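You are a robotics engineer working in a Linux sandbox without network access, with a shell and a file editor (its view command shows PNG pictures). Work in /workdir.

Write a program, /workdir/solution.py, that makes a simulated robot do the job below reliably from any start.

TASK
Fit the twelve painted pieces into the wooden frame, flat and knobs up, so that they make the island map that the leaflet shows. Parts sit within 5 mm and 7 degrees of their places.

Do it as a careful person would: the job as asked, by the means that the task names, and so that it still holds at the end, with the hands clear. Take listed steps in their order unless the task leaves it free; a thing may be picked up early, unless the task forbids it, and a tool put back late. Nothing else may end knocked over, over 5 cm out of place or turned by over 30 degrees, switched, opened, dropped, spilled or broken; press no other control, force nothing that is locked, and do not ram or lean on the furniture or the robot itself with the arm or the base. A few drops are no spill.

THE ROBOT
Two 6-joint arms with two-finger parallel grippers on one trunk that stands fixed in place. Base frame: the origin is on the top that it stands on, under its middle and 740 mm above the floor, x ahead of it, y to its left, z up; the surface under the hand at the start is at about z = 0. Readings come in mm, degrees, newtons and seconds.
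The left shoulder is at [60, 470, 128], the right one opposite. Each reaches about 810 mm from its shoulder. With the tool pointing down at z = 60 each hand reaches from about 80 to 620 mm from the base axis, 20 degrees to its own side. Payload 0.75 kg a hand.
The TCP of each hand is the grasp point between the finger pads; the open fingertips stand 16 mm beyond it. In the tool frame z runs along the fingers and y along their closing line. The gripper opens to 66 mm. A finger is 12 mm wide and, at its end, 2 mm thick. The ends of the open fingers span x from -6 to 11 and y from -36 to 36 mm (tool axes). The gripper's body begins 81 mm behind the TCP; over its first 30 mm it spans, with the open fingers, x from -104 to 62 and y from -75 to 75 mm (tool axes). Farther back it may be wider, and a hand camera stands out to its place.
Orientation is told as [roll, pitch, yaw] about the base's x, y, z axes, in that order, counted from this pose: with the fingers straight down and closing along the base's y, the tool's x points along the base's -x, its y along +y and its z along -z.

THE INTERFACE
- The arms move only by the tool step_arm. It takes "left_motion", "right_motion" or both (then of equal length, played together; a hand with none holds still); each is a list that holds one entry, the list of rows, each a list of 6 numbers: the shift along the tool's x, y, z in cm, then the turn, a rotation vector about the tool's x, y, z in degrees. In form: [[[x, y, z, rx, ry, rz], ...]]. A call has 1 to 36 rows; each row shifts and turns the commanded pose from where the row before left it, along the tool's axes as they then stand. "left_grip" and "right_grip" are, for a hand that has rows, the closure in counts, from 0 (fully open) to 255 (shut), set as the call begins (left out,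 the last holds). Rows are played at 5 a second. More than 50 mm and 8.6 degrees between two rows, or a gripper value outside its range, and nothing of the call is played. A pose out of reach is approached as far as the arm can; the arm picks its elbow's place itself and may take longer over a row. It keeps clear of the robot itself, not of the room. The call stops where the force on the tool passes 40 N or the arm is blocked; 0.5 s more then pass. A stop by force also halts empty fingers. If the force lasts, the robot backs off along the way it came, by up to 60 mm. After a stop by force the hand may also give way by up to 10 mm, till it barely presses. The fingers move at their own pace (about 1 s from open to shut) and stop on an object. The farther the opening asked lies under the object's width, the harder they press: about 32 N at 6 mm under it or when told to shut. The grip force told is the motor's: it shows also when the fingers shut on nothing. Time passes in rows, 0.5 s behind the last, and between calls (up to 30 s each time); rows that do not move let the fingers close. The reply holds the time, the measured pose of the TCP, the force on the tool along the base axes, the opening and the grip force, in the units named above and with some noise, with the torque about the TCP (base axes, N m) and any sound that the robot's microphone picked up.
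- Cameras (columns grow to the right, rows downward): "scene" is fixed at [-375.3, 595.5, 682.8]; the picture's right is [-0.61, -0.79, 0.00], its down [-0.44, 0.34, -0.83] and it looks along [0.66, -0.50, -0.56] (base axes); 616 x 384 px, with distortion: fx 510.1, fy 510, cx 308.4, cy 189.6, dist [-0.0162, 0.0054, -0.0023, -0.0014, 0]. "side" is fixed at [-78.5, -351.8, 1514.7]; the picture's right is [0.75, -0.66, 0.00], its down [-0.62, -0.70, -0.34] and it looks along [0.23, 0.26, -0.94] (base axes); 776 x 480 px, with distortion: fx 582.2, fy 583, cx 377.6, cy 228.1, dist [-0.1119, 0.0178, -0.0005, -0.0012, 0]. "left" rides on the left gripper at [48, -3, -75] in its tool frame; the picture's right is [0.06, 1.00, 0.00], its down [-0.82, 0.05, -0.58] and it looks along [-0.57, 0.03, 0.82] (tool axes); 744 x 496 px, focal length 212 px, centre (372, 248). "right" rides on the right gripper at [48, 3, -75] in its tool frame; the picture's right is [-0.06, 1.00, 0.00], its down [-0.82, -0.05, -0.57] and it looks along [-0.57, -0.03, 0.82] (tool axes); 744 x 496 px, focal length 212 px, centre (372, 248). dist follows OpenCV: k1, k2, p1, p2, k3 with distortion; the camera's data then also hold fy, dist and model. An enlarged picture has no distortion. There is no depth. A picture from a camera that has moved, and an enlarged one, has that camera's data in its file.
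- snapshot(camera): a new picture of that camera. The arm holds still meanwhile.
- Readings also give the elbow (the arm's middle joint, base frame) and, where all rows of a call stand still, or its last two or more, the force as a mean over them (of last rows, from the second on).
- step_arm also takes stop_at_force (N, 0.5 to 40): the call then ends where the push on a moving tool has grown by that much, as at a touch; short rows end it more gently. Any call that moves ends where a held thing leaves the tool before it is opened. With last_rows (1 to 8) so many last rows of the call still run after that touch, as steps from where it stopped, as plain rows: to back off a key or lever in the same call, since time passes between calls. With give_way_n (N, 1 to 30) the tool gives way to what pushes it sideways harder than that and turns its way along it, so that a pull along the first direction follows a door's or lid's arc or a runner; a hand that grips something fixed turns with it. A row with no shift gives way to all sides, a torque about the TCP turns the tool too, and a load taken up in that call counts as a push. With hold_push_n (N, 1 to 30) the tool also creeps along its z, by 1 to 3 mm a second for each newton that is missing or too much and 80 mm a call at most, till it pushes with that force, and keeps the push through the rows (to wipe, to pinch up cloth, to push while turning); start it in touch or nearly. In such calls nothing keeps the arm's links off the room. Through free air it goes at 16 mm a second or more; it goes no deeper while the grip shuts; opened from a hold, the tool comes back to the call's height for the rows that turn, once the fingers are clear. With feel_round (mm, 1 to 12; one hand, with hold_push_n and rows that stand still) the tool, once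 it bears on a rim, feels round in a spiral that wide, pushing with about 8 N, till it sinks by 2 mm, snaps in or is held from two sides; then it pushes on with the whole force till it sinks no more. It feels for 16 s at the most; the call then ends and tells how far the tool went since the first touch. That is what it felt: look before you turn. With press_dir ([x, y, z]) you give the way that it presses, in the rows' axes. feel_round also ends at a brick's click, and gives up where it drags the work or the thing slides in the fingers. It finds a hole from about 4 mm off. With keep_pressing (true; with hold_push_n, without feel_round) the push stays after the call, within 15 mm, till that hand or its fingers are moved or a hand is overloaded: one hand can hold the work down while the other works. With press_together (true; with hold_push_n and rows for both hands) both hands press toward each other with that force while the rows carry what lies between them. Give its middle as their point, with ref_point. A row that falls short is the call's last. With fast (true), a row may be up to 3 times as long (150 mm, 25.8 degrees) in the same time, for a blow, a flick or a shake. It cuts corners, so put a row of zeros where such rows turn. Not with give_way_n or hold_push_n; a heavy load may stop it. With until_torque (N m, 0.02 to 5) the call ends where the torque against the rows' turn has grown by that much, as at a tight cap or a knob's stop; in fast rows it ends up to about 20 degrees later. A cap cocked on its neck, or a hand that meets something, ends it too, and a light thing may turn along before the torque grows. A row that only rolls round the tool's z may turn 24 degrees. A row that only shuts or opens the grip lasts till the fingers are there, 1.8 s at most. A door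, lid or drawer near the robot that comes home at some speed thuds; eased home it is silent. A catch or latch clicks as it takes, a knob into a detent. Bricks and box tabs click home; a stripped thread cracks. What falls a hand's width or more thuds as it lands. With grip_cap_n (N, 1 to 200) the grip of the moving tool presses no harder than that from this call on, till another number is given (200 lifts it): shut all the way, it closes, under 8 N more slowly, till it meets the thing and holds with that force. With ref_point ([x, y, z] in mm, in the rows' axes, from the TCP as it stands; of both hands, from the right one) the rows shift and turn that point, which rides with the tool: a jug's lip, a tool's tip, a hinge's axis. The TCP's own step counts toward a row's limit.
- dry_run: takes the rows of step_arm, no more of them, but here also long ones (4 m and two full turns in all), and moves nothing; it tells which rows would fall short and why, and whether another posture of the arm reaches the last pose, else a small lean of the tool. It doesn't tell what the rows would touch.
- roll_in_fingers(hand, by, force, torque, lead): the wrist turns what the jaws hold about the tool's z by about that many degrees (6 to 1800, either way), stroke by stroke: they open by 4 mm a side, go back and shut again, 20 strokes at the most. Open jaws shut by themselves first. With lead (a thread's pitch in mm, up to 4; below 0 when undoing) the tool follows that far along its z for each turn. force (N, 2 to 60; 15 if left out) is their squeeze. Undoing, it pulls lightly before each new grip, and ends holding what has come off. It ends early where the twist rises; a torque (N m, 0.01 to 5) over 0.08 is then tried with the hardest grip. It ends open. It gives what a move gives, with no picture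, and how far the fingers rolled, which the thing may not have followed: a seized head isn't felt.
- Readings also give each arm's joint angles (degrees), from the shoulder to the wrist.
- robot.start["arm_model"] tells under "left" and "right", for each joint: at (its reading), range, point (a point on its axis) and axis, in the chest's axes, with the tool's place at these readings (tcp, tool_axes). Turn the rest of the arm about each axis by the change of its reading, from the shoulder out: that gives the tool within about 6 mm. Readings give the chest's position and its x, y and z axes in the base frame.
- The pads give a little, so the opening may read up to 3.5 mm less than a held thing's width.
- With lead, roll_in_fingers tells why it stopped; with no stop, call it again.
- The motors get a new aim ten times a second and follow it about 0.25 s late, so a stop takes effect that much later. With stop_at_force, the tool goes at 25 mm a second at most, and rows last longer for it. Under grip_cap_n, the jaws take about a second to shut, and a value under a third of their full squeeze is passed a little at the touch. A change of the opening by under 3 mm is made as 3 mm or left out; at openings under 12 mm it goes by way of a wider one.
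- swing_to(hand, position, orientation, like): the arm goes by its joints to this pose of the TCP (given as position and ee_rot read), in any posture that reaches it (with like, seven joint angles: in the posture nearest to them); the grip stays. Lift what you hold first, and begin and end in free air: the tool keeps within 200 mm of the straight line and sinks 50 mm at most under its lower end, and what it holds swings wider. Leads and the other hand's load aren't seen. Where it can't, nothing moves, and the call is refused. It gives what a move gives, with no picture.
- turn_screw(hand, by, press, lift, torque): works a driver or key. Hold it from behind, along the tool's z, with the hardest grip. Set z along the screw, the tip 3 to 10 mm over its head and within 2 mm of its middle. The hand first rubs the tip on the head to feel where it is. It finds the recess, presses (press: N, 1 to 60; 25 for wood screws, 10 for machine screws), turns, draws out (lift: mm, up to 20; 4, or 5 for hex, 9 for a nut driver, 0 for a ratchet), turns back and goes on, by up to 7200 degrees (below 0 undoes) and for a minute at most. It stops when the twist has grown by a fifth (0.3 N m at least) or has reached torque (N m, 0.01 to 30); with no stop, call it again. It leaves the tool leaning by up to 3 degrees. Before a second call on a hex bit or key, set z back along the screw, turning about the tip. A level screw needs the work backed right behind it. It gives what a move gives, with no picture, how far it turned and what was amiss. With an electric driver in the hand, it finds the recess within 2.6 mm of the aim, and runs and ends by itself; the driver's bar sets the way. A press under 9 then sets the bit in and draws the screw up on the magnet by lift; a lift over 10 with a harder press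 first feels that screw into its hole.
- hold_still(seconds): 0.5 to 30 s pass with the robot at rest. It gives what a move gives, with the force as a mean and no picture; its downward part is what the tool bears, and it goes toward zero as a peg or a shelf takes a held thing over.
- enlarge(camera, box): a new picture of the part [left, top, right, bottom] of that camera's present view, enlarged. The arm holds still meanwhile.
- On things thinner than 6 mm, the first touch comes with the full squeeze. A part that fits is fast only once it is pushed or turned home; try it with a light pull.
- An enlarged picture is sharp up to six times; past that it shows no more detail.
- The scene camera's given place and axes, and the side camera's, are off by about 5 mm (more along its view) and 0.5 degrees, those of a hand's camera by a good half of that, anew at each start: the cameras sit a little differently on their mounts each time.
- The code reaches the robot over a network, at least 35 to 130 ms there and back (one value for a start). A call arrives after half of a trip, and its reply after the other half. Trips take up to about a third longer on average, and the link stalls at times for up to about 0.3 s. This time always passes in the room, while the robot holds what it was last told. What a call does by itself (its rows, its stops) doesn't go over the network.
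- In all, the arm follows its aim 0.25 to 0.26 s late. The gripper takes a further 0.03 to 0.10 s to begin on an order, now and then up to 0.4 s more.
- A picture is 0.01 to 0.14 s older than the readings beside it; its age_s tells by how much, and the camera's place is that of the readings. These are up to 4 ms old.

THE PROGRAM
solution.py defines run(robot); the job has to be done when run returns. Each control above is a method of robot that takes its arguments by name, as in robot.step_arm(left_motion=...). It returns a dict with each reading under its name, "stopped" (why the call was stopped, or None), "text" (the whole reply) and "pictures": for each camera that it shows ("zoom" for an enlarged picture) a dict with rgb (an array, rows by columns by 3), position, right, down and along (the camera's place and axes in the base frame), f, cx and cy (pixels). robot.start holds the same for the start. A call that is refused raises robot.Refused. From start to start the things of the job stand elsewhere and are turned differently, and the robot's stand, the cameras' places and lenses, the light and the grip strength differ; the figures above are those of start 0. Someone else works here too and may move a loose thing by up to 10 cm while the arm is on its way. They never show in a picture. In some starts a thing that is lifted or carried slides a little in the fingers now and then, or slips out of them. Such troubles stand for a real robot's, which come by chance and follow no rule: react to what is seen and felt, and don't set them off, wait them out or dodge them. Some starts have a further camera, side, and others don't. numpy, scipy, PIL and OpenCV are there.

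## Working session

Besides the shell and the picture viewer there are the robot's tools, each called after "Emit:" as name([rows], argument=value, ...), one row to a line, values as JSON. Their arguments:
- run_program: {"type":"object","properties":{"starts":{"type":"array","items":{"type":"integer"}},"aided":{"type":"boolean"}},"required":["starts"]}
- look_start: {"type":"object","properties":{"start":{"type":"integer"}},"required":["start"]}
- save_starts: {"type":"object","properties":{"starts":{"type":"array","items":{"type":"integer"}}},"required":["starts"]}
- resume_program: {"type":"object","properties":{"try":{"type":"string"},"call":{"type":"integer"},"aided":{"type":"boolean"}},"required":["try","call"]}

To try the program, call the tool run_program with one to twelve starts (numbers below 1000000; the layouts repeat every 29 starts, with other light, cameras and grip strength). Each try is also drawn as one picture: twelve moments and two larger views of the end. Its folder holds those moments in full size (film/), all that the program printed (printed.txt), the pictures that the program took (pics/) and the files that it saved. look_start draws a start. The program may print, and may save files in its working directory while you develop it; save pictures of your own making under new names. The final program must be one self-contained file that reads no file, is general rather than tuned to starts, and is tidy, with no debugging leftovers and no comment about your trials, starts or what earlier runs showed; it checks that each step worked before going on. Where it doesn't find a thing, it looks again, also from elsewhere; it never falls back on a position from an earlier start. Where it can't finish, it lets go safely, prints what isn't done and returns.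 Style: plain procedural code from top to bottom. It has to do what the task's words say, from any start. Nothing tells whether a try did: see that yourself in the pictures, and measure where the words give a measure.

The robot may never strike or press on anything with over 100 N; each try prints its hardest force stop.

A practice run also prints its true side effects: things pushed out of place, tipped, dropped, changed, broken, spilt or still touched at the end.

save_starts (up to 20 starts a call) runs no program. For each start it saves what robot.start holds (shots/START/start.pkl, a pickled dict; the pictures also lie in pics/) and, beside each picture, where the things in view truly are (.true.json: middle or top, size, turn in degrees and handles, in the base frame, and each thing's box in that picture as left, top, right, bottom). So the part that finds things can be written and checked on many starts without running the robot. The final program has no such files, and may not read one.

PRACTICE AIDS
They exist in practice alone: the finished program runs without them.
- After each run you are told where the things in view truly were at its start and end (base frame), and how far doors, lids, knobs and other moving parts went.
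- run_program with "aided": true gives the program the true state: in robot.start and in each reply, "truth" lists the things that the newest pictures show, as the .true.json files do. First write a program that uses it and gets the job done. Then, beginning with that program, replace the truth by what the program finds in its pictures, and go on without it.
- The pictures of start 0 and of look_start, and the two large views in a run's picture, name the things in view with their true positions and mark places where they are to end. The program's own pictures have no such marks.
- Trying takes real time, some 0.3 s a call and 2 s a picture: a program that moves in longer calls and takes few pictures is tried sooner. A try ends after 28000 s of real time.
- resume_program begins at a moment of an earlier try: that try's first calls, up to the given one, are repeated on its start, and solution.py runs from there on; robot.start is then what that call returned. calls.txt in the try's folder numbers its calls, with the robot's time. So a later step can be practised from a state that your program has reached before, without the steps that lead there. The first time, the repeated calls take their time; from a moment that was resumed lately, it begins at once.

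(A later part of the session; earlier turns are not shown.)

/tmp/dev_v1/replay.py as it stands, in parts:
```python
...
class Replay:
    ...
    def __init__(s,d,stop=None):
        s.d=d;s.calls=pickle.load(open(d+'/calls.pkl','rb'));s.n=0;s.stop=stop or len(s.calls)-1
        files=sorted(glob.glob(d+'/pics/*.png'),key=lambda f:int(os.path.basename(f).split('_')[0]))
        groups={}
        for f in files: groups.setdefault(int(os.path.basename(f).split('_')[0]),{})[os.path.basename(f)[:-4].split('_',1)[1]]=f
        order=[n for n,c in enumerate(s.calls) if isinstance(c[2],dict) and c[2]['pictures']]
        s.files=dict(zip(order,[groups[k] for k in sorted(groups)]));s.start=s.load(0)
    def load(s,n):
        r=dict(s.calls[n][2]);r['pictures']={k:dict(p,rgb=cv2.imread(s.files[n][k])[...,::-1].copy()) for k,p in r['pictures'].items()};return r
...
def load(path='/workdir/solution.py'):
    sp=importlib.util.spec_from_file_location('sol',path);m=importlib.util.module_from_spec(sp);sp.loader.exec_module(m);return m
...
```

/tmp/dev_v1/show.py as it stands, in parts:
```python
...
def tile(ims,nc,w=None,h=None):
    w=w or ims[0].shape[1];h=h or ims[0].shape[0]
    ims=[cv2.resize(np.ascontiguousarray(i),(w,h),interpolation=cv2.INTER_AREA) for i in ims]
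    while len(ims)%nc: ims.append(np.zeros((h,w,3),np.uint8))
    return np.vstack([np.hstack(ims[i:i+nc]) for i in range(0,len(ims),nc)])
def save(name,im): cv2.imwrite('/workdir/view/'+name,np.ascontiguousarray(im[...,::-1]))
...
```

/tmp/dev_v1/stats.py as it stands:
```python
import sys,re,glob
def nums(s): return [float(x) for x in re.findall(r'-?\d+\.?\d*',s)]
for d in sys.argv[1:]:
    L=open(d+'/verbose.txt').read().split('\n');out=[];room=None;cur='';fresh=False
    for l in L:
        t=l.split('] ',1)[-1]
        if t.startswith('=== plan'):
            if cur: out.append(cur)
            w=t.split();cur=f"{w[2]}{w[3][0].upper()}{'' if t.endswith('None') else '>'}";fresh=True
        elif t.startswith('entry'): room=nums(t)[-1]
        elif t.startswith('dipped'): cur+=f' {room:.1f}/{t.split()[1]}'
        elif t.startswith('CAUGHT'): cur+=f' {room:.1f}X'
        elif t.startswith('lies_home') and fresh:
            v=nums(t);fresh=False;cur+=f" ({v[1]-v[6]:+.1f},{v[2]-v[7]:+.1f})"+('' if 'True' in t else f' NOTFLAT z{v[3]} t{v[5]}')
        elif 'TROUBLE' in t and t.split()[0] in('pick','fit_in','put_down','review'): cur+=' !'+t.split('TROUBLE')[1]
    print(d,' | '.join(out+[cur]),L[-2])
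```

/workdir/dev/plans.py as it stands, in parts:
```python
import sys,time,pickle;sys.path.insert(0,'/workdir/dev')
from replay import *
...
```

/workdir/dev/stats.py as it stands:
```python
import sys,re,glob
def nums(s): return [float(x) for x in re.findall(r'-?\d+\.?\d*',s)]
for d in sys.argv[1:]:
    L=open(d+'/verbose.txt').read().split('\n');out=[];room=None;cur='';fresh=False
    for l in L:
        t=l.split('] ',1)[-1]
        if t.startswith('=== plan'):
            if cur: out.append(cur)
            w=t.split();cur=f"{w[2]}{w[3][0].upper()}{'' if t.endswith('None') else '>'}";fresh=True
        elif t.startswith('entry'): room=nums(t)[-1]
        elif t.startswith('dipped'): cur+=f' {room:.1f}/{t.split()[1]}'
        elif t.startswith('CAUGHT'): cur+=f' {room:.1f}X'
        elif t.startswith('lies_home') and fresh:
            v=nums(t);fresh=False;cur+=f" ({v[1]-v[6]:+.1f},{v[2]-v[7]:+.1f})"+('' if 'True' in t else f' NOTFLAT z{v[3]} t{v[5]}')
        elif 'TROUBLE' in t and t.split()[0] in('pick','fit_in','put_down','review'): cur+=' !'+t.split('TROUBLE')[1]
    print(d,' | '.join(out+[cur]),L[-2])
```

Emit:
run_program(starts=[1,5,6,7,13,17])

```text
start 1: the program ran to its end; ended at 854 s after 930 calls; force stops 0; side effects: none; picture: runs/019_start1/film.png
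truly, at the start (base frame, mm): map piece middle [474.0, -321.0, 14.0], turned -34.0 degrees; map piece middle [472.0, 253.0, 14.0], turned 128.0 degrees; map piece middle [198.0, -264.0, 14.0], turned -73.0 degrees; map piece middle [373.0, 151.0, 14.0], turned 24.0 degrees; map piece middle [247.0, -430.0, 14.0], turned 18.0 degrees; map piece middle [239.0, 267.0, 14.0], turned -66.0 degrees; map piece middle [149.0, 31.0, 14.0], turned 7.0 degrees; map piece middle [469.0, -573.0, 14.0], turned 64.0 degrees; map piece middle [366.0, -328.0, 14.0], turned 12.0 degrees; map piece middle [388.0, 371.0, 14.0], turned 56.0 degrees; map piece middle [601.0, 365.0, 14.0], turned -175.0 degrees; map piece middle [439.0, -419.0, 14.0], turned 164.0 degrees; puzzle frame middle [357.0, -60.0, 12.0], turned -90.0 degrees; map puzzle leaflet middle [602.0, -55.0, 133.0], turned -93.0 degrees
truly, at the end (base frame, mm): map piece middle [415.0, 23.0, 30.0], turned -90.0 degrees; map piece middle [410.0, -25.0, 30.0], turned -90.0 degrees; map piece middle [416.0, -77.0, 30.0], turned -90.0 degrees; map piece middle [410.0, -134.0, 30.0], turned -90.0 degrees; map piece middle [360.0, 25.0, 30.0], turned -90.0 degrees; map piece middle [354.0, -30.0, 30.0], turned -90.0 degrees; map piece middle [374.0, -90.0, 30.0], turned -90.0 degrees; map piece middle [354.0, -140.0, 30.0], turned -90.0 degrees; map piece middle [308.0, 19.0, 30.0], turned -90.0 degrees; map piece middle [303.0, -42.0, 30.0], turned -90.0 degrees; map piece middle [312.0, -88.0, 30.0], turned -90.0 degrees; map piece middle [301.0, -135.0, 30.0], turned -90.0 degrees; model tree middle [337.0, 738.0, 22.0], turned -90.0 degrees; model tree middle [277.0, 738.0, 22.0], turned -90.0 degrees; model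 tree middle [397.0, 738.0, 22.0], turned -90.0 degrees; model tree middle [457.0, 738.0, 22.0], turned -90.0 degrees
All twelve pieces lie in place.

start 5: the program ran to its end; ended at 913 s after 993 calls; force stops 0; side effects: none; picture: runs/019_start5/film.png
truly, at the start (base frame, mm): map piece middle [301.0, -210.0, 14.0], turned 110.0 degrees; map piece middle [107.0, 255.0, 14.0], turned 76.0 degrees; map piece middle [59.0, -314.0, 14.0], turned -81.0 degrees; map piece middle [311.0, 203.0, 14.0], turned -1.0 degrees; map piece middle [158.0, -237.0, 14.0], turned -86.0 degrees; map piece middle [240.0, 376.0, 14.0], turned -136.0 degrees; map piece middle [209.0, 249.0, 14.0], turned -81.0 degrees; map piece middle [448.0, -478.0, 14.0], turned -126.0 degrees; map piece middle [94.0, 74.0, 14.0], turned 74.0 degrees; map piece middle [433.0, 431.0, 14.0], turned -144.0 degrees; map piece middle [483.0, 298.0, 14.0], turned -91.0 degrees; map piece middle [328.0, -336.0, 14.0], turned -130.0 degrees; puzzle frame middle [257.0, -10.0, 12.0], turned -90.0 degrees; map puzzle leaflet middle [507.0, -38.0, 133.0], turned -85.0 degrees
truly, at the end (base frame, mm): map piece middle [313.0, 71.0, 30.0], turned -90.0 degrees; map piece middle [308.0, 22.0, 30.0], turned -90.0 degrees; map piece middle [314.0, -29.0, 30.0], turned -90.0 degrees; map piece middle [308.0, -88.0, 30.0], turned -90.0 degrees; map piece middle [257.0, 73.0, 30.0], turned -90.0 degrees; map piece middle [251.0, 17.0, 30.0], turned -90.0 degrees; map piece middle [273.0, -43.0, 30.0], turned -90.0 degrees; map piece middle [252.0, -91.0, 30.0], turned -90.0 degrees; map piece middle [207.0, 66.0, 30.0], turned -90.0 degrees; map piece middle [201.0,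 6.0, 30.0], turned -90.0 degrees; map piece middle [210.0, -41.0, 30.0], turned -90.0 degrees; map piece middle [199.0, -87.0, 30.0], turned -90.0 degrees; model tree middle [297.0, 788.0, 22.0], turned -90.0 degrees; model tree middle [357.0, 788.0, 22.0], turned -90.0 degrees; model tree middle [237.0, 788.0, 22.0], turned -90.0 degrees; model tree middle [177.0, 788.0, 22.0], turned -90.0 degrees
All twelve pieces lie in place.

start 6: the program ran to its end; ended at 1015 s after 1085 calls; force stops 0; side effects: none; picture: runs/019_start6/film.png
truly, at the start (base frame, mm): map piece middle [545.0, -292.0, 14.0], turned -42.0 degrees; map piece middle [98.0, 58.0, 14.0], turned 91.0 degrees; map piece middle [379.0, -340.0, 14.0], turned 132.0 degrees; map piece middle [445.0, 313.0, 14.0], turned -62.0 degrees; map piece middle [374.0, -211.0, 14.0], turned -19.0 degrees; map piece middle [197.0, 493.0, 14.0], turned 166.0 degrees; map piece middle [430.0, 204.0, 14.0], turned -98.0 degrees; map piece middle [380.0, -470.0, 14.0], turned 83.0 degrees; map piece middle [266.0, -407.0, 14.0], turned 91.0 degrees; map piece middle [262.0, 347.0, 14.0], turned 121.0 degrees; map piece middle [513.0, 470.0, 14.0], turned 126.0 degrees; map piece middle [185.0, -166.0, 14.0], turned -90.0 degrees; puzzle frame middle [357.0, -10.0, 12.0], turned -90.0 degrees; map puzzle leaflet middle [598.0, -5.0, 133.0], turned -88.0 degrees
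truly, at the end (base frame, mm): map piece middle [413.0, 72.0, 30.0], turned -90.0 degrees; map piece middle [408.0, 23.0, 30.0], turned -90.0 degrees; map piece middle [414.0, -28.0, 30.0], turned -90.0 degrees; map piece middle [409.0, -88.0, 30.0], turned -90.0 degrees; map piece middle [358.0, 73.0, 30.0], turned -90.0 degrees; map piece middle [351.0, 18.0, 30.0], turned -90.0 degrees; map piece middle [374.0, -41.0, 30.0], turned -90.0 degrees; map piece middle [352.0, -90.0, 30.0], turned -89.0 degrees; map piece middle [305.0, 66.0, 30.0], turned -90.0 degrees; map piece middle [301.0, 4.0, 30.0], turned -90.0 degrees; map piece middle [311.0, -41.0, 30.0], turned -90.0 degrees; map piece middle [300.0, -87.0, 30.0], turned -90.0 degrees; model tree middle [337.0, 788.0, 22.0], turned -90.0 degrees; model tree middle [277.0, 788.0, 22.0], turned -90.0 degrees; model tree middle [397.0, 788.0, 22.0], turned -90.0 degrees; model tree middle [457.0, 788.0, 22.0], turned -90.0 degrees
All twelve pieces lie in place.

start 7: the program ran to its end; ended at 2813 s after 3706 calls; force stops 0; side effects: none; picture: runs/019_start7/film.png
truly, at the start (base frame, mm): map piece middle [163.0, -333.0, 14.0], turned -167.0 degrees; map piece middle [169.0, 88.0, 14.0], turned -10.0 degrees; map piece middle [272.0, -376.0, 14.0], turned -50.0 degrees; map piece middle [380.0, 145.0, 14.0], turned -11.0 degrees; map piece middle [151.0, -146.0, 14.0], turned 98.0 degrees; map piece middle [432.0, 241.0, 14.0], turned 178.0 degrees; map piece middle [175.0, -50.0, 14.0], turned -75.0 degrees; map piece middle [362.0, -463.0, 14.0], turned -5.0 degrees; map piece middle [341.0, -267.0, 14.0], turned -151.0 degrees; map piece middle [335.0, 322.0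, 14.0], turned 12.0 degrees; map piece middle [594.0, 355.0, 14.0], turned -105.0 degrees; map piece middle [611.0, -355.0, 14.0], turned -136.0 degrees; puzzle frame middle [357.0, -60.0, 12.0], turned -90.0 degrees; map puzzle leaflet middle [621.0, -54.0, 133.0], turned -93.0 degrees
truly, at the end (base frame, mm): map piece middle [419.0, 31.0, 30.0], turned -88.0 degrees; map piece middle [414.0, -17.0, 30.0], turned -88.0 degrees; map piece middle [424.0, -67.0, 30.0], turned -88.0 degrees; map piece middle [420.0, -129.0, 30.0], turned -88.0 degrees; map piece middle [361.0, 30.0, 30.0], turned -88.0 degrees; map piece middle [357.0, -25.0, 30.0], turned -88.0 degrees; map piece middle [384.0, -84.0, 30.0], turned -89.0 degrees; map piece middle [362.0, -135.0, 30.0], turned -88.0 degrees; map piece middle [312.0, 21.0, 30.0], turned -88.0 degrees; map piece middle [310.0, -39.0, 30.0], turned -88.0 degrees; map piece middle [321.0, -84.0, 30.0], turned -88.0 degrees; map piece middle [311.0, -131.0, 30.0], turned -88.0 degrees; model tree middle [277.0, 738.0, 22.0], turned -90.0 degrees; model tree middle [337.0, 738.0, 22.0], turned -90.0 degrees; model tree middle [397.0, 738.0, 22.0], turned -90.0 degrees; model tree middle [457.0, 738.0, 22.0], turned -90.0 degrees
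The last check was not made.

start 13: the program ran to its end; ended at 849 s after 968 calls; force stops 0; side effects: none; picture: runs/019_start13/film.png
truly, at the start (base frame, mm): map piece middle [204.0, -191.0, 14.0], turned 93.0 degrees; map piece middle [613.0, 255.0, 14.0], turned 114.0 degrees; map piece middle [193.0, -393.0, 14.0], turned 149.0 degrees; map piece middle [440.0, 185.0, 14.0], turned 60.0 degrees; map piece middle [189.0, -502.0, 14.0], turned 178.0 degrees; map piece middle [240.0, 315.0, 14.0], turned -75.0 degrees; map piece middle [203.0, 103.0, 14.0], turned -103.0 degrees; map piece middle [468.0, -422.0, 14.0], turned 129.0 degrees; map piece middle [439.0, -333.0, 14.0], turned 5.0 degrees; map piece middle [518.0, 425.0, 14.0], turned -150.0 degrees; map piece middle [416.0, 293.0, 14.0], turned -103.0 degrees; map piece middle [409.0, -239.0, 14.0], turned 65.0 degrees; puzzle frame middle [357.0, -10.0, 12.0], turned -90.0 degrees; map puzzle leaflet middle [617.0, -81.0, 133.0], turned -94.0 degrees
truly, at the end (base frame, mm): map piece middle [413.0, 71.0, 30.0], turned -90.0 degrees; map piece middle [408.0, 23.0, 30.0], turned -90.0 degrees; map piece middle [414.0, -29.0, 30.0], turned -90.0 degrees; map piece middle [409.0, -87.0, 30.0], turned -90.0 degrees; map piece middle [358.0, 73.0, 30.0], turned -90.0 degrees; map piece middle [351.0, 18.0, 30.0], turned -90.0 degrees; map piece middle [373.0, -42.0, 30.0], turned -90.0 degrees; map piece middle [352.0, -92.0, 30.0], turned -90.0 degrees; map piece middle [305.0, 66.0, 30.0], turned -90.0 degrees; map piece middle [302.0, 5.0, 30.0], turned -90.0 degrees; map piece middle [311.0, -41.0, 30.0], turned -90.0 degrees; map piece middle [299.0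, -87.0, 30.0], turned -90.0 degrees; model tree middle [277.0, 788.0, 22.0], turned -90.0 degrees; model tree middle [337.0, 788.0, 22.0], turned -90.0 degrees; model tree middle [397.0, 788.0, 22.0], turned -90.0 degrees; model tree middle [457.0, 788.0, 22.0], turned -90.0 degrees
All twelve pieces lie in place.

start 17: the program ran to its end; ended at 947 s after 1087 calls; force stops 0; side effects: none; picture: runs/019_start17/film.png
truly, at the start (base frame, mm): map piece middle [324.0, -530.0, 14.0], turned -61.0 degrees; map piece middle [564.0, 299.0, 14.0], turned -7.0 degrees; map piece middle [192.0, -477.0, 14.0], turned -155.0 degrees; map piece middle [408.0, 188.0, 14.0], turned -2.0 degrees; map piece middle [506.0, -414.0, 14.0], turned -56.0 degrees; map piece middle [193.0, 472.0, 14.0], turned -92.0 degrees; map piece middle [87.0, 78.0, 14.0], turned -166.0 degrees; map piece middle [376.0, -248.0, 14.0], turned -6.0 degrees; map piece middle [73.0, -126.0, 14.0], turned 14.0 degrees; map piece middle [358.0, 462.0, 14.0], turned 114.0 degrees; map piece middle [306.0, 259.0, 14.0], turned 102.0 degrees; map piece middle [94.0, -225.0, 14.0], turned 162.0 degrees; puzzle frame middle [307.0, -10.0, 12.0], turned -90.0 degrees; map puzzle leaflet middle [565.0, -106.0, 133.0], turned -87.0 degrees
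truly, at the end (base frame, mm): map piece middle [363.0, 71.0, 30.0], turned -90.0 degrees; map piece middle [358.0, 21.0, 30.0], turned -90.0 degrees; map piece middle [364.0, -30.0, 30.0], turned -90.0 degrees; map piece middle [359.0, -88.0, 30.0], turned -90.0 degrees; map piece middle [308.0, 71.0, 30.0], turned -90.0 degrees; map piece middle [301.0, 17.0, 30.0], turned -90.0 degrees; map piece middle [323.0, -43.0, 30.0], turned -90.0 degrees; map piece middle [302.0, -91.0, 30.0], turned -90.0 degrees; map piece middle [255.0, 66.0, 30.0], turned -90.0 degrees; map piece middle [251.0, 4.0, 30.0], turned -90.0 degrees; map piece middle [262.0, -42.0, 30.0], turned -90.0 degrees; map piece middle [249.0, -87.0, 30.0], turned -90.0 degrees; model tree middle [287.0, 788.0, 22.0], turned -90.0 degrees; model tree middle [347.0, 788.0, 22.0], turned -90.0 degrees; model tree middle [227.0, 788.0, 22.0], turned -90.0 degrees; model tree middle [407.0, 788.0, 22.0], turned -90.0 degrees
Trouble: piece 2 of row 2 is not held by its knob
Trouble: piece 2 of row 2 does not lie flat at its place
All twelve pieces lie in place.
```

```bash
cd /workdir && python3 dev/stats.py runs/019_start{1,5,6,13,17} | cut -c1-700; python3 dev/stats.py runs/019_start7 | cut -c1-1200; grep -c DRY runs/019*/verbose.txt
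```

```text
runs/019_start1 0R 2.5/13 (+0.5,-0.3) | 1L> | 1R 2.5/13 (-0.2,-0.3) | 2R 2.5/13 (-0.2,-0.6) | 3L> | 3R 2.3/11 (-2.6,-0.0) | 4R 2.1/13 (+0.6,-0.8) | 5L 2.6/14 (+1.0,-0.7) | 6R 0.8/40 (-0.5,-1.5) | 7R 2.5/12 (-0.2,-0.8) | 8R 1.1/21 (+1.4,-0.3) | 9L 2.1/17 (+0.0,+0.1) | 11R | 11R 1.7/19 (+0.2,+0.3) | 10L> | 10R 1.3/17 (+0.2,+0.5) [930 604s] end sim time 854.2
runs/019_start5 0R> | 0L 2.5/14 (+0.6,-1.1) | 1L 2.5/15 (+0.1,-0.2) | 2R> | 2R 2.5/17 (+0.3,-0.6) | 3L> | 3R 2.0/13 (-1.3,+0.0) | 4R 2.1/14 (+0.5,-1.3) | 5L 2.5/17 (+0.5,-0.2) | 6L 1.6/14 (+0.3,-0.5) | 7R 2.4/12 (-1.0,-0.3) | 8L 0.3/62 (+0.1,+1.2) | 9L 2.3/20 (+0.8,-0.1) | 11R 1.7/13 (-0.4,+0.5) | 10L 0.5/38 (+0.8,+0.0) [993 628s] end sim time 913.1
runs/019_start6 0R> | 0L 2.5/11 (-0.0,+0.2) | 1L 2.5/12 (+0.5,-0.3) | 2R 2.5/12 (-0.2,-0.4) | 3L> | 3R 2.1/14 (-1.6,-0.2) | 4R> | 4L 1.9/13 (+0.7,+0.1) | 5L 2.5/16 (+0.6,-0.9) | 6L 1.5/16 (+0.1,-1.0) | 7R -2.1X -0.4/55 (-3.0,-1.3) | 8R> | 8L 0.6/18 (+0.2,+0.1) | 9L 1.7/15 (+0.4,+0.5) | 11R 1.3/37 (+0.0,+0.3) | 10L -0.1/26 (-0.1,+0.2) [1085 669s] end sim time 1014.6
runs/019_start13 0R> | 0L 2.5/10 (-0.0,+0.1) | 1L> | 1L 2.5/12 (+1.2,-0.4) | 2R 2.5/13 (+0.9,-0.3) | 3L> | 3R 1.7/28 (-2.3,-0.4) | 4R> | 4L 1.7/14 (+0.6,+0.1) | 5L 2.5/15 (+0.0,-0.8) | 6R 1.3/25 (-0.7,-0.9) | 7R 2.5/20 (-1.9,-0.7) | 8R> | 8L 0.7/21 (+0.1,-0.0) | 9L 1.7/13 (-0.3,+0.9) | 11R 1.5/11 (-0.0,-0.0) | 10L 0.9/16 (+1.0,+0.1) [968 603s] end sim time 849.3
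runs/019_start17 0R> | 0L 2.5/13 (+0.6,-0.3) | 1L 2.5/12 (+0.7,-0.3) | 2R> | 2R 2.5/14 (-0.4,-0.2) | 3L> | 3R 2.5/14 (-1.2,-0.6) | 4R> | 4L 1.9/14 (+1.3,-0.4) | 5L ! piece 2 of row 2 is not held by its knob (+0.3,-0.5) | 5L 2.5/15 ! piece 2 of row 2 does not lie flat at its place (+0.3,-0.5) | 5L 2.6/13 (+0.5,-0.7) | 6L 1.4/11 (+1.4,-1.2) | 7R 1.9/15 (-1.1,-0.9) | 8R 1.3/16 (+0.6,+0.5) | 9L 1.9/10 (+0.4,+0.1) | 11R 1.5/30 (-0.1,+0.2) | 10L 0.7/14 (+1.5,+0.8) [1087 641s] end sim time 947.0
runs/019_start7 0R 2.5/14 (+0.4,-0.7) | 1R 2.5/13 (-0.3,-0.2) | 2R 2.5/17 (-0.3,-0.8) | 3L> | 3R 2.3/17 (-1.3,-1.0) | 4R 2.0/18 (+0.2,+0.2) | 5L> | 5R 2.6/12 (+0.3,-1.0) | 6R 1.7/16 (-1.5,-1.2) | 7R 2.5/14 (-0.2,-0.1) | 8R 0.7/29 (+0.6,+0.7) | 9L> | 9R 1.7/17 (-0.9,+0.2) | 11R 1.9/16 (-0.1,-0.2) | 10L> | 10R 1.2/11 (-1.2,+0.5) | 6R 1.1/18 (-1.3,-1.0) | 6R 1.4/19 (-1.2,-0.8) | 6R 1.3/21 (-1.1,-0.9) | 6R 1.4/17 (-1.1,-1.1) | 6R 1.6/16 (-1.1,-1.0) | 6R 1.5/17 (-0.7,-0.7) | 6R 1.5/19 (-0.2,-1.1) | 6R 1.6/13 (-0.9,-1.4) | 6R 1.6/14 (-0.7,-0.6) | 6R 1.6/16 (-0.0,-1.0) | 6R 1.6/15 (-0.8,-0.6) | 6R 1.6/12 (-0.8,-0.8) | 6R 1.6/19 (+0.2,-1.2) | 6R 1.6/26 (-0.3,-1.1) | 6R 1.7/16 (-0.7,-0.8) | 6R 1.7/22 (-0.2,-1.2) | 6R 1.7/16 (-0.1,-0.5) | 6R 1.7/12 (+0.2,-1.0) | 6R 1.7/12 (-0.5,-0.4) | 6R 1.7/12 (-0.6,-0.5) | 6R 1.7/14 (-0.6,-0.5) | 6R 1.7/14 (+0.0,-0.6) | 6R 1.7/18 (-0.7,-0.6) | 6R 1.8/17 (-0.5,-0.7) | 6R 1.8/14 (-0.7,-0.7) | 6R 1.7/12 (-0.4,-1.0) | 6R 1.7/14 (-0.6,-0.7) [3706 1938s] end sim time 2813.3
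runs/019_start1/verbose.txt:0
runs/019_start13/verbose.txt:0
runs/019_start17/verbose.txt:9
runs/019_start5/verbose.txt:0
runs/019_start6/verbose.txt:12
runs/019_start7/verbose.txt:0
```

```bash
cd /workdir && awk '/=== plan 10 right/{f=1} f' runs/019_start7/verbose.txt | grep -v -E "seats|  fit_piece" | sed -n '14,62p' | cut -c1-170
```

```text
[909 574s] settle True 1 0.46 [ 0.27  0.34  0.    0.63 -0.1  -0.13] 1.26
[912 576s] hold 11.0 [ 1.04  0.09 -0.99  0.01 -0.02 -0.85]
[912 576s] tray [362.15 -65.19   0.2  -89.99   0.02]
[912 576s] piece in tray [-0.83  1.03 14.37  0.23  0.37]
[912 577s] entry [-0.2  0.4  0.   0.   0. ] 1.16
[913 578s] sink 1 0.8 [-1.7, -3.2, 0.9]
[916 579s] hold 11.0 [ 0.9   0.08 -1.07 -0.02  0.65 -0.81]
[916 580s] tray [362.15 -64.9    0.32 -89.97   0.03]
[916 580s] piece in tray [0.21 0.81 3.77 0.21 1.11]
[916 580s] dipped 11
[919 582s] settle True 3 0.35 [ 0.1  -0.33  0.   -0.28  0.23 -0.03] -0.65
[923 585s] sink 4 0.81 [-2.2, -4.1, 4.1]
[929 588s] tray [362.04 -65.59   0.23 -89.95   0.05]
[929 588s] lies_home 10 True [-1.8  -0.44  0.2  -0.16  0.33] packed [-0.6 -0.9]
[936 592s] match_frame 0.68 [363. -63.   0. -90.   0.]
[936 592s] sight_frame (array([361.47, -65.21,  -0.26, -89.94,   0.32]), 1277, 0.85) [0.27 0.12 0.37 0.21 0.1  0.08]
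[941 595s] tray [362.28 -65.45  -0.28 -89.89   0.13]
[941 595s] lies_home 0 True [-0.78  0.27  0.61  0.06  0.16] packed [-0.9  0.9]
[944 596s] tray [362.42 -65.42  -0.38 -89.95   0.08]
[944 597s] lies_home 1 True [-1.66  0.35  0.3   0.04  0.27] packed [-1.2  0.9]
[947 598s] tray [362.2  -65.28  -0.34 -89.91   0.05]
[947 598s] lies_home 4 True [-0.64  0.43  0.78 -0.    0.52] packed [-0.9  1.4]
[950 599s] tray [362.01 -65.62  -0.28 -89.95   0.02]
[950 599s] lies_home 5 True [-1.28  0.69  0.24 -0.09  0.61] packed [0.1 1.9]
[953 601s] tray [362.   -65.58  -0.25 -89.94   0.03]
[953 601s] lies_home 8 True [-0.31 -0.19  0.32  0.06  0.5 ] packed [-0.9 -0.9]
[956 602s] tray [362.01 -65.51  -0.31 -89.96   0.03]
[956 602s] lies_home 9 True [-1.12 -0.86  0.33 -0.02  0.08] packed [ 0.3 -0.9]
[963 606s] tray [361.83 -65.37   0.08 -89.94   0.03]
[963 606s] lies_home 2 True [-2.37  0.74  0.28 -0.14  0.25] packed [-1.6  0.9]
[966 607s] tray [361.86 -65.4    0.01 -89.92   0.06]
[966 607s] lies_home 3 True [-1.42  0.75  0.27 -0.03  0.2 ] packed [0.9 0.9]
[969 609s] tray [361.79 -65.33   0.08 -90.01   0.04]
[969 609s] lies_home 6 False [-2.53  1.14 -0.37  0.05  3.85] packed [-0.8  2.2]
[972 610s] tray [361.73 -65.     0.24 -90.01   0.06]
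[972 610s] lies_home 7 True [ 0.88  1.9   0.01 -0.07  0.73] packed [0.9 1.8]
[975 611s] tray [361.66 -65.01   0.21 -90.02   0.04]
[975 611s] lies_home 11 True [ 0.73 -0.31  0.27 -0.29  0.66] packed [ 0.9 -0.9]
[978 612s] tray [361.96 -65.01   0.2  -90.     0.01]
[978 612s] lies_home 10 True [-1.7  -0.35  0.13 -0.15  0.34] packed [-0.6 -0.9]
[979 613s] === plan 6 right (84, 0) bend 68 None
[984 614s] fit_loose 6 [375.71 -96.3   16.88 -89.7    3.52]
[985 614s] settle True 0 1.0 [-0.1   0.65  0.    1.18 -0.58  0.02] 3.18
[986 615s] sink 1 0.72 [-3.9, -4.4, 0.3]
[991 618s] hold 11.9 [ 0.34 -0.54  0.91  0.4  -0.69  0.27]
[996 619s] hold 11.9 [ 0.35 -0.54  0.9   0.41 -0.75  0.28]
[996 620s] tray [361.96 -64.97  -0.02 -89.98   0.  ]
[996 620s] piece in tray [ 1.02  0.82 43.2   0.02  0.3 ]
[996 620s] entry [-0.4  0.   0.   0.   0. ] 1.23
```

```bash
cd /workdir && grep -E "lies_home 6|paint marks|plan 6" runs/019_start7/verbose.txt | sed -n '7,22p' | cut -c1-130; cat runs/019_start*/verbose.txt | grep "lies_home" | python3 -c "
import sys,re,numpy as np,collections
D=collections.defaultdict(list)
for l in sys.stdin:
    v=[float(x) for x in re.findall(r'-?\d+\.?\d*',l.split('] ',1)[1])];D[int(v[0])].append((v[3],v[5]))
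for k in sorted(D): a=np.array(D[k]);print(k,len(a),'z',np.percentile(a[:,0],(0,50,100)).round(1),'tilt',np.percentile(a[:,1],(50,90,100)).round(1))
"; timeout 550 python3 dev/ovl.py runs/019_start7 969 984
```

```text
[531 361s] === plan 6 right (84, 0) bend 69 None
[536 363s] paint marks 257 115
[584 391s] lies_home 6 True [-2.27  0.96  0.52 -0.01  2.56] packed [-0.8  2.2]
[590 394s] paint marks 164 134
[642 422s] paint marks 365 177
[712 460s] paint marks 163 169
[799 505s] paint marks 184 162
[857 542s] paint marks 248 171
[969 609s] lies_home 6 False [-2.53  1.14 -0.37  0.05  3.85] packed [-0.8  2.2]
[979 613s] === plan 6 right (84, 0) bend 68 None
[1031 640s] lies_home 6 True [-2.12  1.19  0.52  0.15  2.53] packed [-0.8  2.2]
[1071 658s] lies_home 6 False [-2.43  1.58 -0.44  0.22  3.89] packed [-0.8  2.2]
[1081 662s] === plan 6 right (84, 0) bend 68 None
[1134 689s] lies_home 6 True [-2.05  1.38  0.54  0.33  2.57] packed [-0.8  2.2]
[1174 708s] lies_home 6 False [-2.28  1.76 -0.46  0.41  3.88] packed [-0.8  2.2]
[1184 713s] === plan 6 right (72, 0) bend 68 None
0 40 z [-0.3  0.6  1.1] tilt [0.2 0.2 0.4]
1 40 z [-0.3  0.3  0.4] tilt [0.3 0.3 0.5]
2 40 z [-0.3  0.3  0.5] tilt [0.2 0.3 0.6]
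3 40 z [-0.3  0.2  0.4] tilt [0.2 0.4 0.5]
4 40 z [-0.2  0.6  0.8] tilt [0.5 0.5 0.6]
5 38 z [-0.1  0.3  0.4] tilt [0.4 0.6 0.6]
6 65 z [-0.5  0.3  0.8] tilt [2.5 3.9 4. ]
7 38 z [-0.2  0.   0.3] tilt [0.7 0.8 1.3]
8 38 z [-0.8  0.4  1.2] tilt [0.4 0.6 0.7]
9 38 z [-0.2  0.3  0.4] tilt [0.5 0.7 0.9]
10 38 z [-0.2  0.2  0.8] tilt [0.2 0.3 0.9]
11 38 z [-0.   0.3  0.6] tilt [0.7 0.9 1.2]
replay ended 986 step_arm
```

View /workdir/view/a.png

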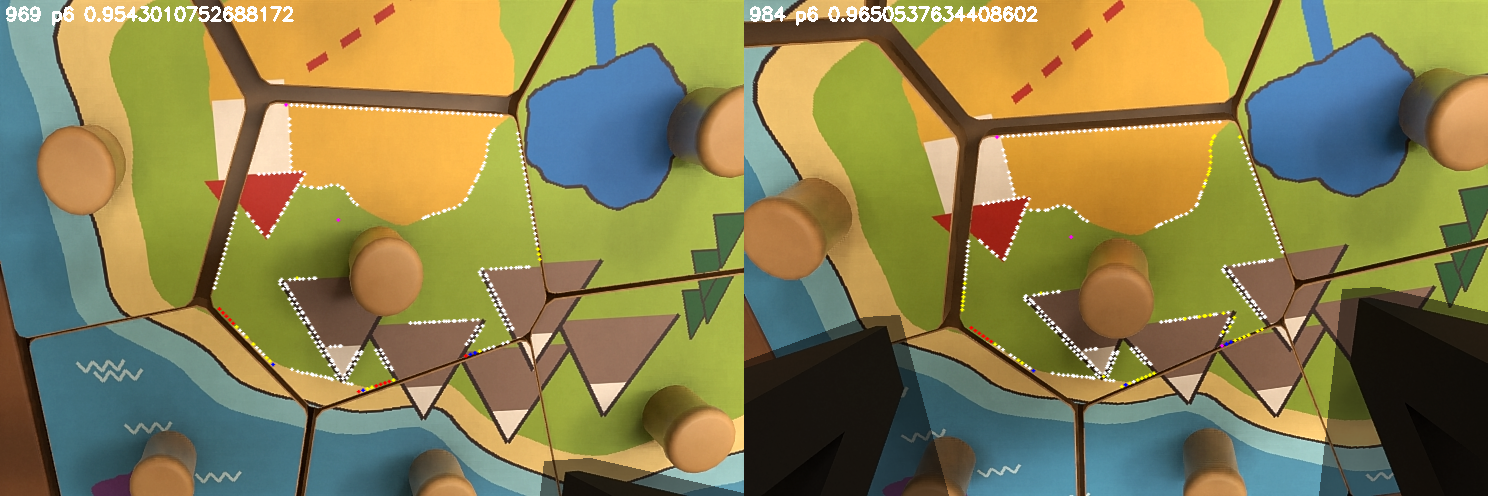

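```bash
cd /workdir && grep -B4 "paint marks" runs/019_start7/verbose.txt | grep -E "fit_piece 6|fit_loose 6" | cut -c1-130; for s in 1 5 6 7 13 17; do echo -n "$s: "; grep -B1 "paint marks" runs/019_start$s/verbose.txt | grep fit_loose | python3 -c "
import sys,re
for l in sys.stdin:
    v=[float(x) for x in re.findall(r'-?\d+\.?\d*',l.split('] ',1)[1])];print(f'{int(v[0])}:z{v[3]:.1f}/t{v[5]:.1f}',end=' ')
print()"; done; awk '/=== plan 5 left/{f=1} f' runs/019_start17/verbose.txt | grep -v -E "seats|DRY|lies_home [0-4] " | sed -n '1,20p' | cut -c1-150
```

```text
[536 363s]   fit_piece 6 (array([176.8 , -55.24,   1.17, -74.62,   2.63]), 103, 0.9)
[536 363s] fit_loose 6 [176.8  -55.24   1.17 -74.62   2.63]
1: 0:z-1.6/t0.3 1:z0.9/t0.4 2:z0.7/t0.1 3:z0.6/t0.2 4:z-0.2/t0.1 5:z0.9/t0.2 6:z2.6/t0.1 7:z-1.4/t0.2 8:z-0.2/t0.3 9:z1.1/t0.2 11:z-1.6/t0.2 10:z1.7/t0.2 
5: 0:z0.4/t0.1 1:z-1.3/t0.1 2:z1.5/t0.1 3:z-0.3/t0.3 4:z1.2/t0.1 5:z-1.7/t0.2 6:z-0.7/t1.5 7:z-0.0/t0.2 8:z0.3/t0.1 9:z-0.8/t0.1 11:z0.7/t0.1 10:z-0.0/t0.4 
6: 0:z-1.9/t0.3 1:z0.7/t0.1 2:z-0.4/t0.1 3:z-0.6/t0.2 4:z-0.4/t0.3 5:z0.2/t0.2 6:z0.1/t1.3 7:z-0.8/t0.1 8:z0.4/t0.2 9:z0.4/t0.3 11:z1.6/t0.1 10:z-0.8/t0.1 
7: 0:z0.2/t0.1 1:z0.3/t0.1 2:z-0.3/t0.0 3:z0.9/t0.1 4:z0.2/t0.1 5:z1.9/t0.1 6:z1.2/t2.6 7:z-0.6/t0.1 8:z-0.1/t0.0 9:z1.9/t0.1 11:z-1.0/t0.2 10:z3.3/t0.4 
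13: 0:z0.3/t0.1 1:z0.7/t0.1 2:z0.5/t0.1 3:z0.2/t0.3 4:z1.0/t0.1 5:z0.1/t0.1 6:z-0.8/t0.1 7:z1.2/t0.2 8:z1.4/t0.2 9:z0.4/t0.0 11:z0.8/t0.2 10:z0.4/t0.3 
17: 0:z0.1/t0.1 1:z1.9/t0.2 2:z0.2/t0.1 3:z1.2/t0.1 4:z-0.6/t0.4 5:z1.0/t0.2 6:z-0.5/t1.5 7:z-0.3/t0.3 8:z1.7/t0.2 9:z1.8/t0.3 11:z1.2/t0.1 10:z1.0/t0.2 
[538 352s] === plan 5 left (108, -24) bend 52 None
[543 355s]   fit_piece 5 (array([195.32, 472.6 ,   1.  , -91.84,   0.19]), 160, 0.92)
[543 355s] fit_loose 5 [195.32 472.6    1.   -91.84   0.19]
[543 355s] paint marks 377 173
[546 356s] settle True 2 1.0 [ 0.53 -0.21  0.   -0.77 -0.13  0.16] 0.69
[548 357s] sink 2 -0.04 [-1.1, 0.1, 1.5]
[553 358s] pick TROUBLE piece 2 of row 2 is not held by its knob
[553 358s] next_step TROUBLE piece 2 of row 2 is not held by its knob
[553 358s] ATTEMPT FAILED
[558 361s] match_frame 0.77 [309.  -9.   0. -90.   0.]
[558 361s] sight_frame (array([307.38, -11.27,  -0.21, -89.92,   0.32]), 1339, 0.82) [0.18 0.08 0.27 0.22 0.1  0.06]
[563 363s] tray [307.22 -10.57  -0.15 -89.92   0.09]
[563 363s]   fit_piece 0 (array([363.86,  72.77,  17.06, -89.93,   0.07]), 261, 0.95)
[566 365s] tray [307.21 -10.91  -0.05 -89.93   0.04]
[566 365s]   fit_piece 1 (array([356.33,  20.54,  15.94, -89.85,   0.54]), 563, 0.98)
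[569 366s] tray [307.   -10.49  -0.04 -89.89   0.05]
[569 366s]   fit_piece 4 (array([309.35,  73.55,  16.53, -90.25,   0.49]), 388, 0.98)
[576 370s] tray [307.01 -10.6    0.21 -89.96   0.1 ]
[576 370s]   fit_piece 2 (array([368.02, -31.25,  16.14, -89.9 ,   0.1 ]), 384, 0.96)
[579 372s] tray [307.06 -10.55   0.17 -89.91   0.14]
```

```bash
cd /workdir && awk '/=== plan 5 left/{f=1} f' runs/019_start17/verbose.txt | grep -v -E "seats|lies_home [0-4] |fit_piece|tray \[3" | sed -n '11,62p' | cut -c1-150; python3 - <<'EOF'
import pickle
C=pickle.load(open('/workdir/runs/019_start17/calls.pkl','rb'))
for n in range(543,556): c=C[n];print(n,c[0],c[1].get('left_grip'),c[2].get('left_position'),c[2].get('left_finger_gap'),c[2].get('left_force'))
EOF
```

```text
[585 374s] cands 1
[586 375s] fit_loose 5 [197.1  372.72   1.41 -94.05   0.24]
[586 375s] 5 [195.97 371.93   1.41] -94.05
[586 375s] 6 [87.62 79.1   1.79] -166.48
[586 375s] 7 [ 375.42 -246.8    -0.55] -6.01
[586 375s] 8 [  72.94 -124.79    0.95] 13.97
[586 375s] 9 [357.76 461.03   1.12] 114.32
[586 375s] 11 [  94.27 -224.9     1.02] 162.01
[586 375s] 10 [304.45 258.48   0.44] 101.56
[587 376s] DRY left hand would fall short: row 13 (row 13: the arm would meet the robot's body; short by 5.0 mm and 0.0 degrees; another posture of th
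[588 376s] === plan 5 left (24, 0) bend 59 None
[593 378s] fit_loose 5 [196.43 372.98   0.94 -94.04   0.25]
[596 379s] settle True 2 1.0 [ 0.19 -0.46  0.   -0.03 -0.35  0.59] 2.68
[598 380s] sink 2 -0.44 [-1.3, 1.4, 0.5]
[603 382s] hold 10.9 [-2.33 -0.1  -1.18 -0.4  -0.81 -0.63]
[608 385s] hold 10.9 [-2.24 -0.12 -1.26 -0.43 -0.92 -0.63]
[608 385s] piece in tray [ 1.62 -2.88 40.33 -0.29  0.34]
[608 386s] entry [ 2.  -1.2  0.   0.   0. ] 2.63
[612 387s] hold 10.9 [-2.21 -0.11 -1.27 -0.4  -0.99 -0.62]
[612 388s] piece in tray [ 2.18 -1.28 14.4   0.3   0.29]
[612 388s] entry [ 2.  -1.2  0.   0.   0. ] 2.58
[615 389s] settle True 3 0.8 [ 0.59  0.44  0.   -0.02  0.   -0.22] -0.4
[618 391s] hold 10.9 [-2.19 -0.11 -1.28 -0.38 -1.07 -0.61]
[618 391s] piece in tray [ 3.5  -1.22 13.26  0.15  0.75]
[618 391s] entry [ 1.8 -1.6  0.   0.   0. ] 2.51
[621 393s] sink 3 0.53 [0.2, 2.6, 1.7]
[624 394s] hold 10.9 [-2.2  -0.14 -1.33 -0.47 -1.07 -0.62]
[624 394s] piece in tray [ 3.01 -1.54  4.    0.16  0.07]
[624 394s] dipped 15
[630 396s] settle False 6 0.35 [ 1.05  0.05  0.   -0.69 -0.41  0.24] 1.0
[634 398s] sink 4 0.8 [-3.5, 6.0, 2.3]
[640 401s] fit_in TROUBLE piece 2 of row 2 does not lie flat at its place
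[640 401s] next_step TROUBLE piece 2 of row 2 does not lie flat at its place
[640 401s] ATTEMPT FAILED
[645 403s] match_frame 0.76 [309.  -9.   0. -90.   0.]
[645 403s] sight_frame (array([307.14, -10.96,  -0.68, -89.99,   0.36]), 1360, 0.83) [0.18 0.08 0.27 0.22 0.1  0.06]
[672 416s] cands 1
[673 417s] fit_loose 5 [293.5   12.23  16.23 -88.05   0.03]
[673 417s] 5 [292.46  11.33  16.23] -88.05
[673 417s] 6 [87.62 79.1   1.79] -166.48
[673 417s] 7 [ 375.42 -246.8    -0.55] -6.01
[673 417s] 8 [  72.94 -124.79    0.95] 13.97
[673 417s] 9 [357.76 461.03   1.12] 114.32
[673 417s] 11 [  94.27 -224.9     1.02] 162.01
[673 417s] 10 [304.45 258.48   0.44] 101.56
[674 418s] === plan 5 left (60, 12) bend 72 None
[679 420s] fit_loose 5 [293.37  12.7   15.89 -87.97   0.19]
[683 421s] settle True 3 1.0 [ 0.62  0.06  0.    0.07 -0.4   0.01] 0.8
[685 421s] sink 2 -1.8 [-2.3, 6.9, -0.4]
[690 424s] hold 10.9 [-0.91 -0.05 -2.75  0.14 -1.16 -1.03]
[695 425s] hold 10.9 [-0.89 -0.05 -2.74  0.09 -1.3  -1.  ]
[695 425s] piece in tray [-0.66  3.04 44.55  0.18  0.39]
543 enlarge None None None None
544 step_arm 125 [197.3, 477.6, 44.6] 33.9 [1.5, 0.9, 2.3]
545 step_arm None [203.8, 477.2, 42.4] 33.9 [4.5, 0.6, -0.1]
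546 step_arm None [204.3, 475.9, 42.0] 33.9 [-0.5, -0.6, -2.9]
547 step_arm None [198.1, 476.0, 32.2] 33.9 [-2.1, -0.7, 1.9]
548 step_arm None [197.7, 475.9, 31.3] 33.9 [-1.1, 0.1, 1.5]
549 step_arm 255 [197.2, 476.1, 30.7] 0.0 [-2.8, -0.3, 0.8]
550 step_arm None [198.8, 475.7, 89.6] 0.0 [1.4, -0.4, -3.7]
551 step_arm None [199.0, 475.8, 90.1] 0.0 [-0.4, 0.0, -3.7]
552 snapshot None None None None
553 enlarge None None None None
554 dry_run None None None None
555 step_arm 0 [295.0, 127.5, 336.6] 65.9 [-4.9, 5.8, -6.1]
```

```bash
cd /workdir && python3 - <<'EOF'
import pickle
C=pickle.load(open('/workdir/runs/019_start17/calls.pkl','rb'))
for n in range(621,640):
    c=C[n]
    if c[0]=='step_arm':print(n,c[1].get('left_grip'),len(c[1]['left_motion'][0]),c[2].get('left_position'),c[2].get('left_ee_rot'),c[2].get('left_finger_gap'),c[2].get('left_force'),c[2].get('left_joint angles'))
EOF
grep -E "^\[(63[0-9]|640) " runs/019_start17/verbose.txt | cut -c1-200; cat > dev/pics.py <<'EOF'
import sys;sys.path.insert(0,'/workdir/dev')
from replay import *
from show import *
r=Replay(sys.argv[1]);ims=[]
for n in map(int,sys.argv[2:]):
    n=min((k for k in r.files if k>=n));im=next(iter(r.load(n)['pictures'].values()))['rgb'].copy()
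    cv2.putText(im,str(n),(5,20),0,.6,(255,255,255),2);ims.append(im)
save('a.png',tile(ims,2))
EOF
python3 dev/pics.py runs/019_start17 624 640
```

```text
621 None 1 [299.2, 16.0, 46.7] [0.5, 1.3, -68.4] 10.9 [0.2, 2.6, 1.7] [62.4, 37.4, 0.0, 68.8, -0.7, 75.1, -5.8]
622 None 1 [299.2, 16.0, 46.5] [0.5, 1.3, -68.4] 10.9 [-1.1, 1.6, 2.2] [62.5, 37.4, 0.0, 68.8, -0.7, 75.0, -5.8]
625 None 1 [301.7, 17.1, 46.2] [0.5, 1.2, -68.4] 10.9 [2.3, -7.0, 0.5] [62.1, 37.4, 0.0, 68.9, -0.7, 74.9, -6.2]
626 None 1 [301.8, 17.3, 46.1] [0.5, 1.2, -68.5] 10.9 [3.1, -7.2, -0.3] [62.1, 37.4, 0.0, 68.9, -0.7, 74.9, -6.2]
627 None 1 [301.8, 17.4, 46.0] [0.5, 1.2, -68.5] 10.9 [2.9, -6.7, 0.1] [62.1, 37.4, 0.0, 69.0, -0.7, 74.9, -6.2]
628 None 1 [302.0, 18.3, 45.5] [0.5, 1.4, -68.7] 10.9 [4.7, -7.6, -0.3] [62.1, 37.4, 0.0, 69.1, -0.7, 74.9, -6.5]
629 None 1 [301.9, 18.7, 46.0] [0.5, 1.5, -68.8] 10.9 [-4.8, 5.3, -2.5] [62.0, 37.4, 0.0, 69.0, -0.7, 75.1, -6.7]
630 None 1 [302.1, 18.0, 47.5] [0.4, 1.5, -68.8] 10.9 [-5.4, 5.9, -2.5] [62.1, 37.4, 0.0, 68.7, -0.6, 75.4, -6.7]
631 None 1 [301.9, 17.5, 45.9] [0.4, 1.4, -68.8] 10.9 [0.1, 1.0, 2.1] [62.1, 37.6, 0.0, 68.7, -0.6, 75.1, -6.6]
632 None 1 [302.2, 16.9, 44.7] [0.4, 1.4, -68.8] 10.9 [0.5, 0.4, 2.0] [62.1, 37.7, 0.0, 68.7, -0.6, 75.0, -6.6]
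633 None 1 [302.0, 17.4, 42.8] [0.4, 1.6, -68.8] 10.9 [-2.0, 3.5, 2.4] [62.1, 37.9, 0.0, 68.7, -0.6, 75.0, -6.5]
634 None 1 [301.8, 17.7, 42.8] [0.4, 1.7, -68.8] 10.9 [-3.5, 6.0, 2.3] [62.1, 37.9, 0.0, 68.7, -0.6, 75.1, -6.5]
635 125 1 [301.8, 17.5, 42.8] [0.4, 1.7, -68.7] 33.9 [1.1, -3.1, 0.0] [62.1, 37.9, 0.0, 68.7, -0.6, 75.1, -6.5]
636 None 2 [301.7, 17.8, 85.9] [0.4, 1.7, -68.8] 33.9 [-0.1, -0.5, -4.3] [62.1, 35.6, 0.0, 64.4, -0.6, 81.7, -6.7]
637 0 1 [301.8, 17.7, 86.8] [0.5, 1.6, -68.9] 65.9 [1.5, -5.5, -3.3] [62.1, 35.5, 0.0, 64.3, -0.7, 81.7, -6.7]
638 None 1 [301.8, 17.7, 87.1] [0.5, 1.6, -68.9] 65.9 [2.0, -4.5, -3.6] [62.1, 35.5, 0.0, 64.3, -0.7, 81.7, -6.7]
[630 396s] settle False 6 0.35 [ 1.05  0.05  0.   -0.69 -0.41  0.24] 1.0
[634 398s] sink 4 0.8 [-3.5, 6.0, 2.3]
[640 401s] tray [307.29 -10.18  -0.04 -89.93   0.09]
[640 401s]   fit_piece 5 None
[640 401s] seats [(0, [-0.7, 0.5, -0.2]), (1, [0.8, 0.4, -0.0]), (2, [-0.0, 1.0, -0.0]), (3, [-0.3, 0.2, -0.1]), (4, [0.4, 0.8, -0.3])]
[640 401s] fit_in TROUBLE piece 2 of row 2 does not lie flat at its place
[640 401s] next_step TROUBLE piece 2 of row 2 does not lie flat at its place
[640 401s] ATTEMPT FAILED
```

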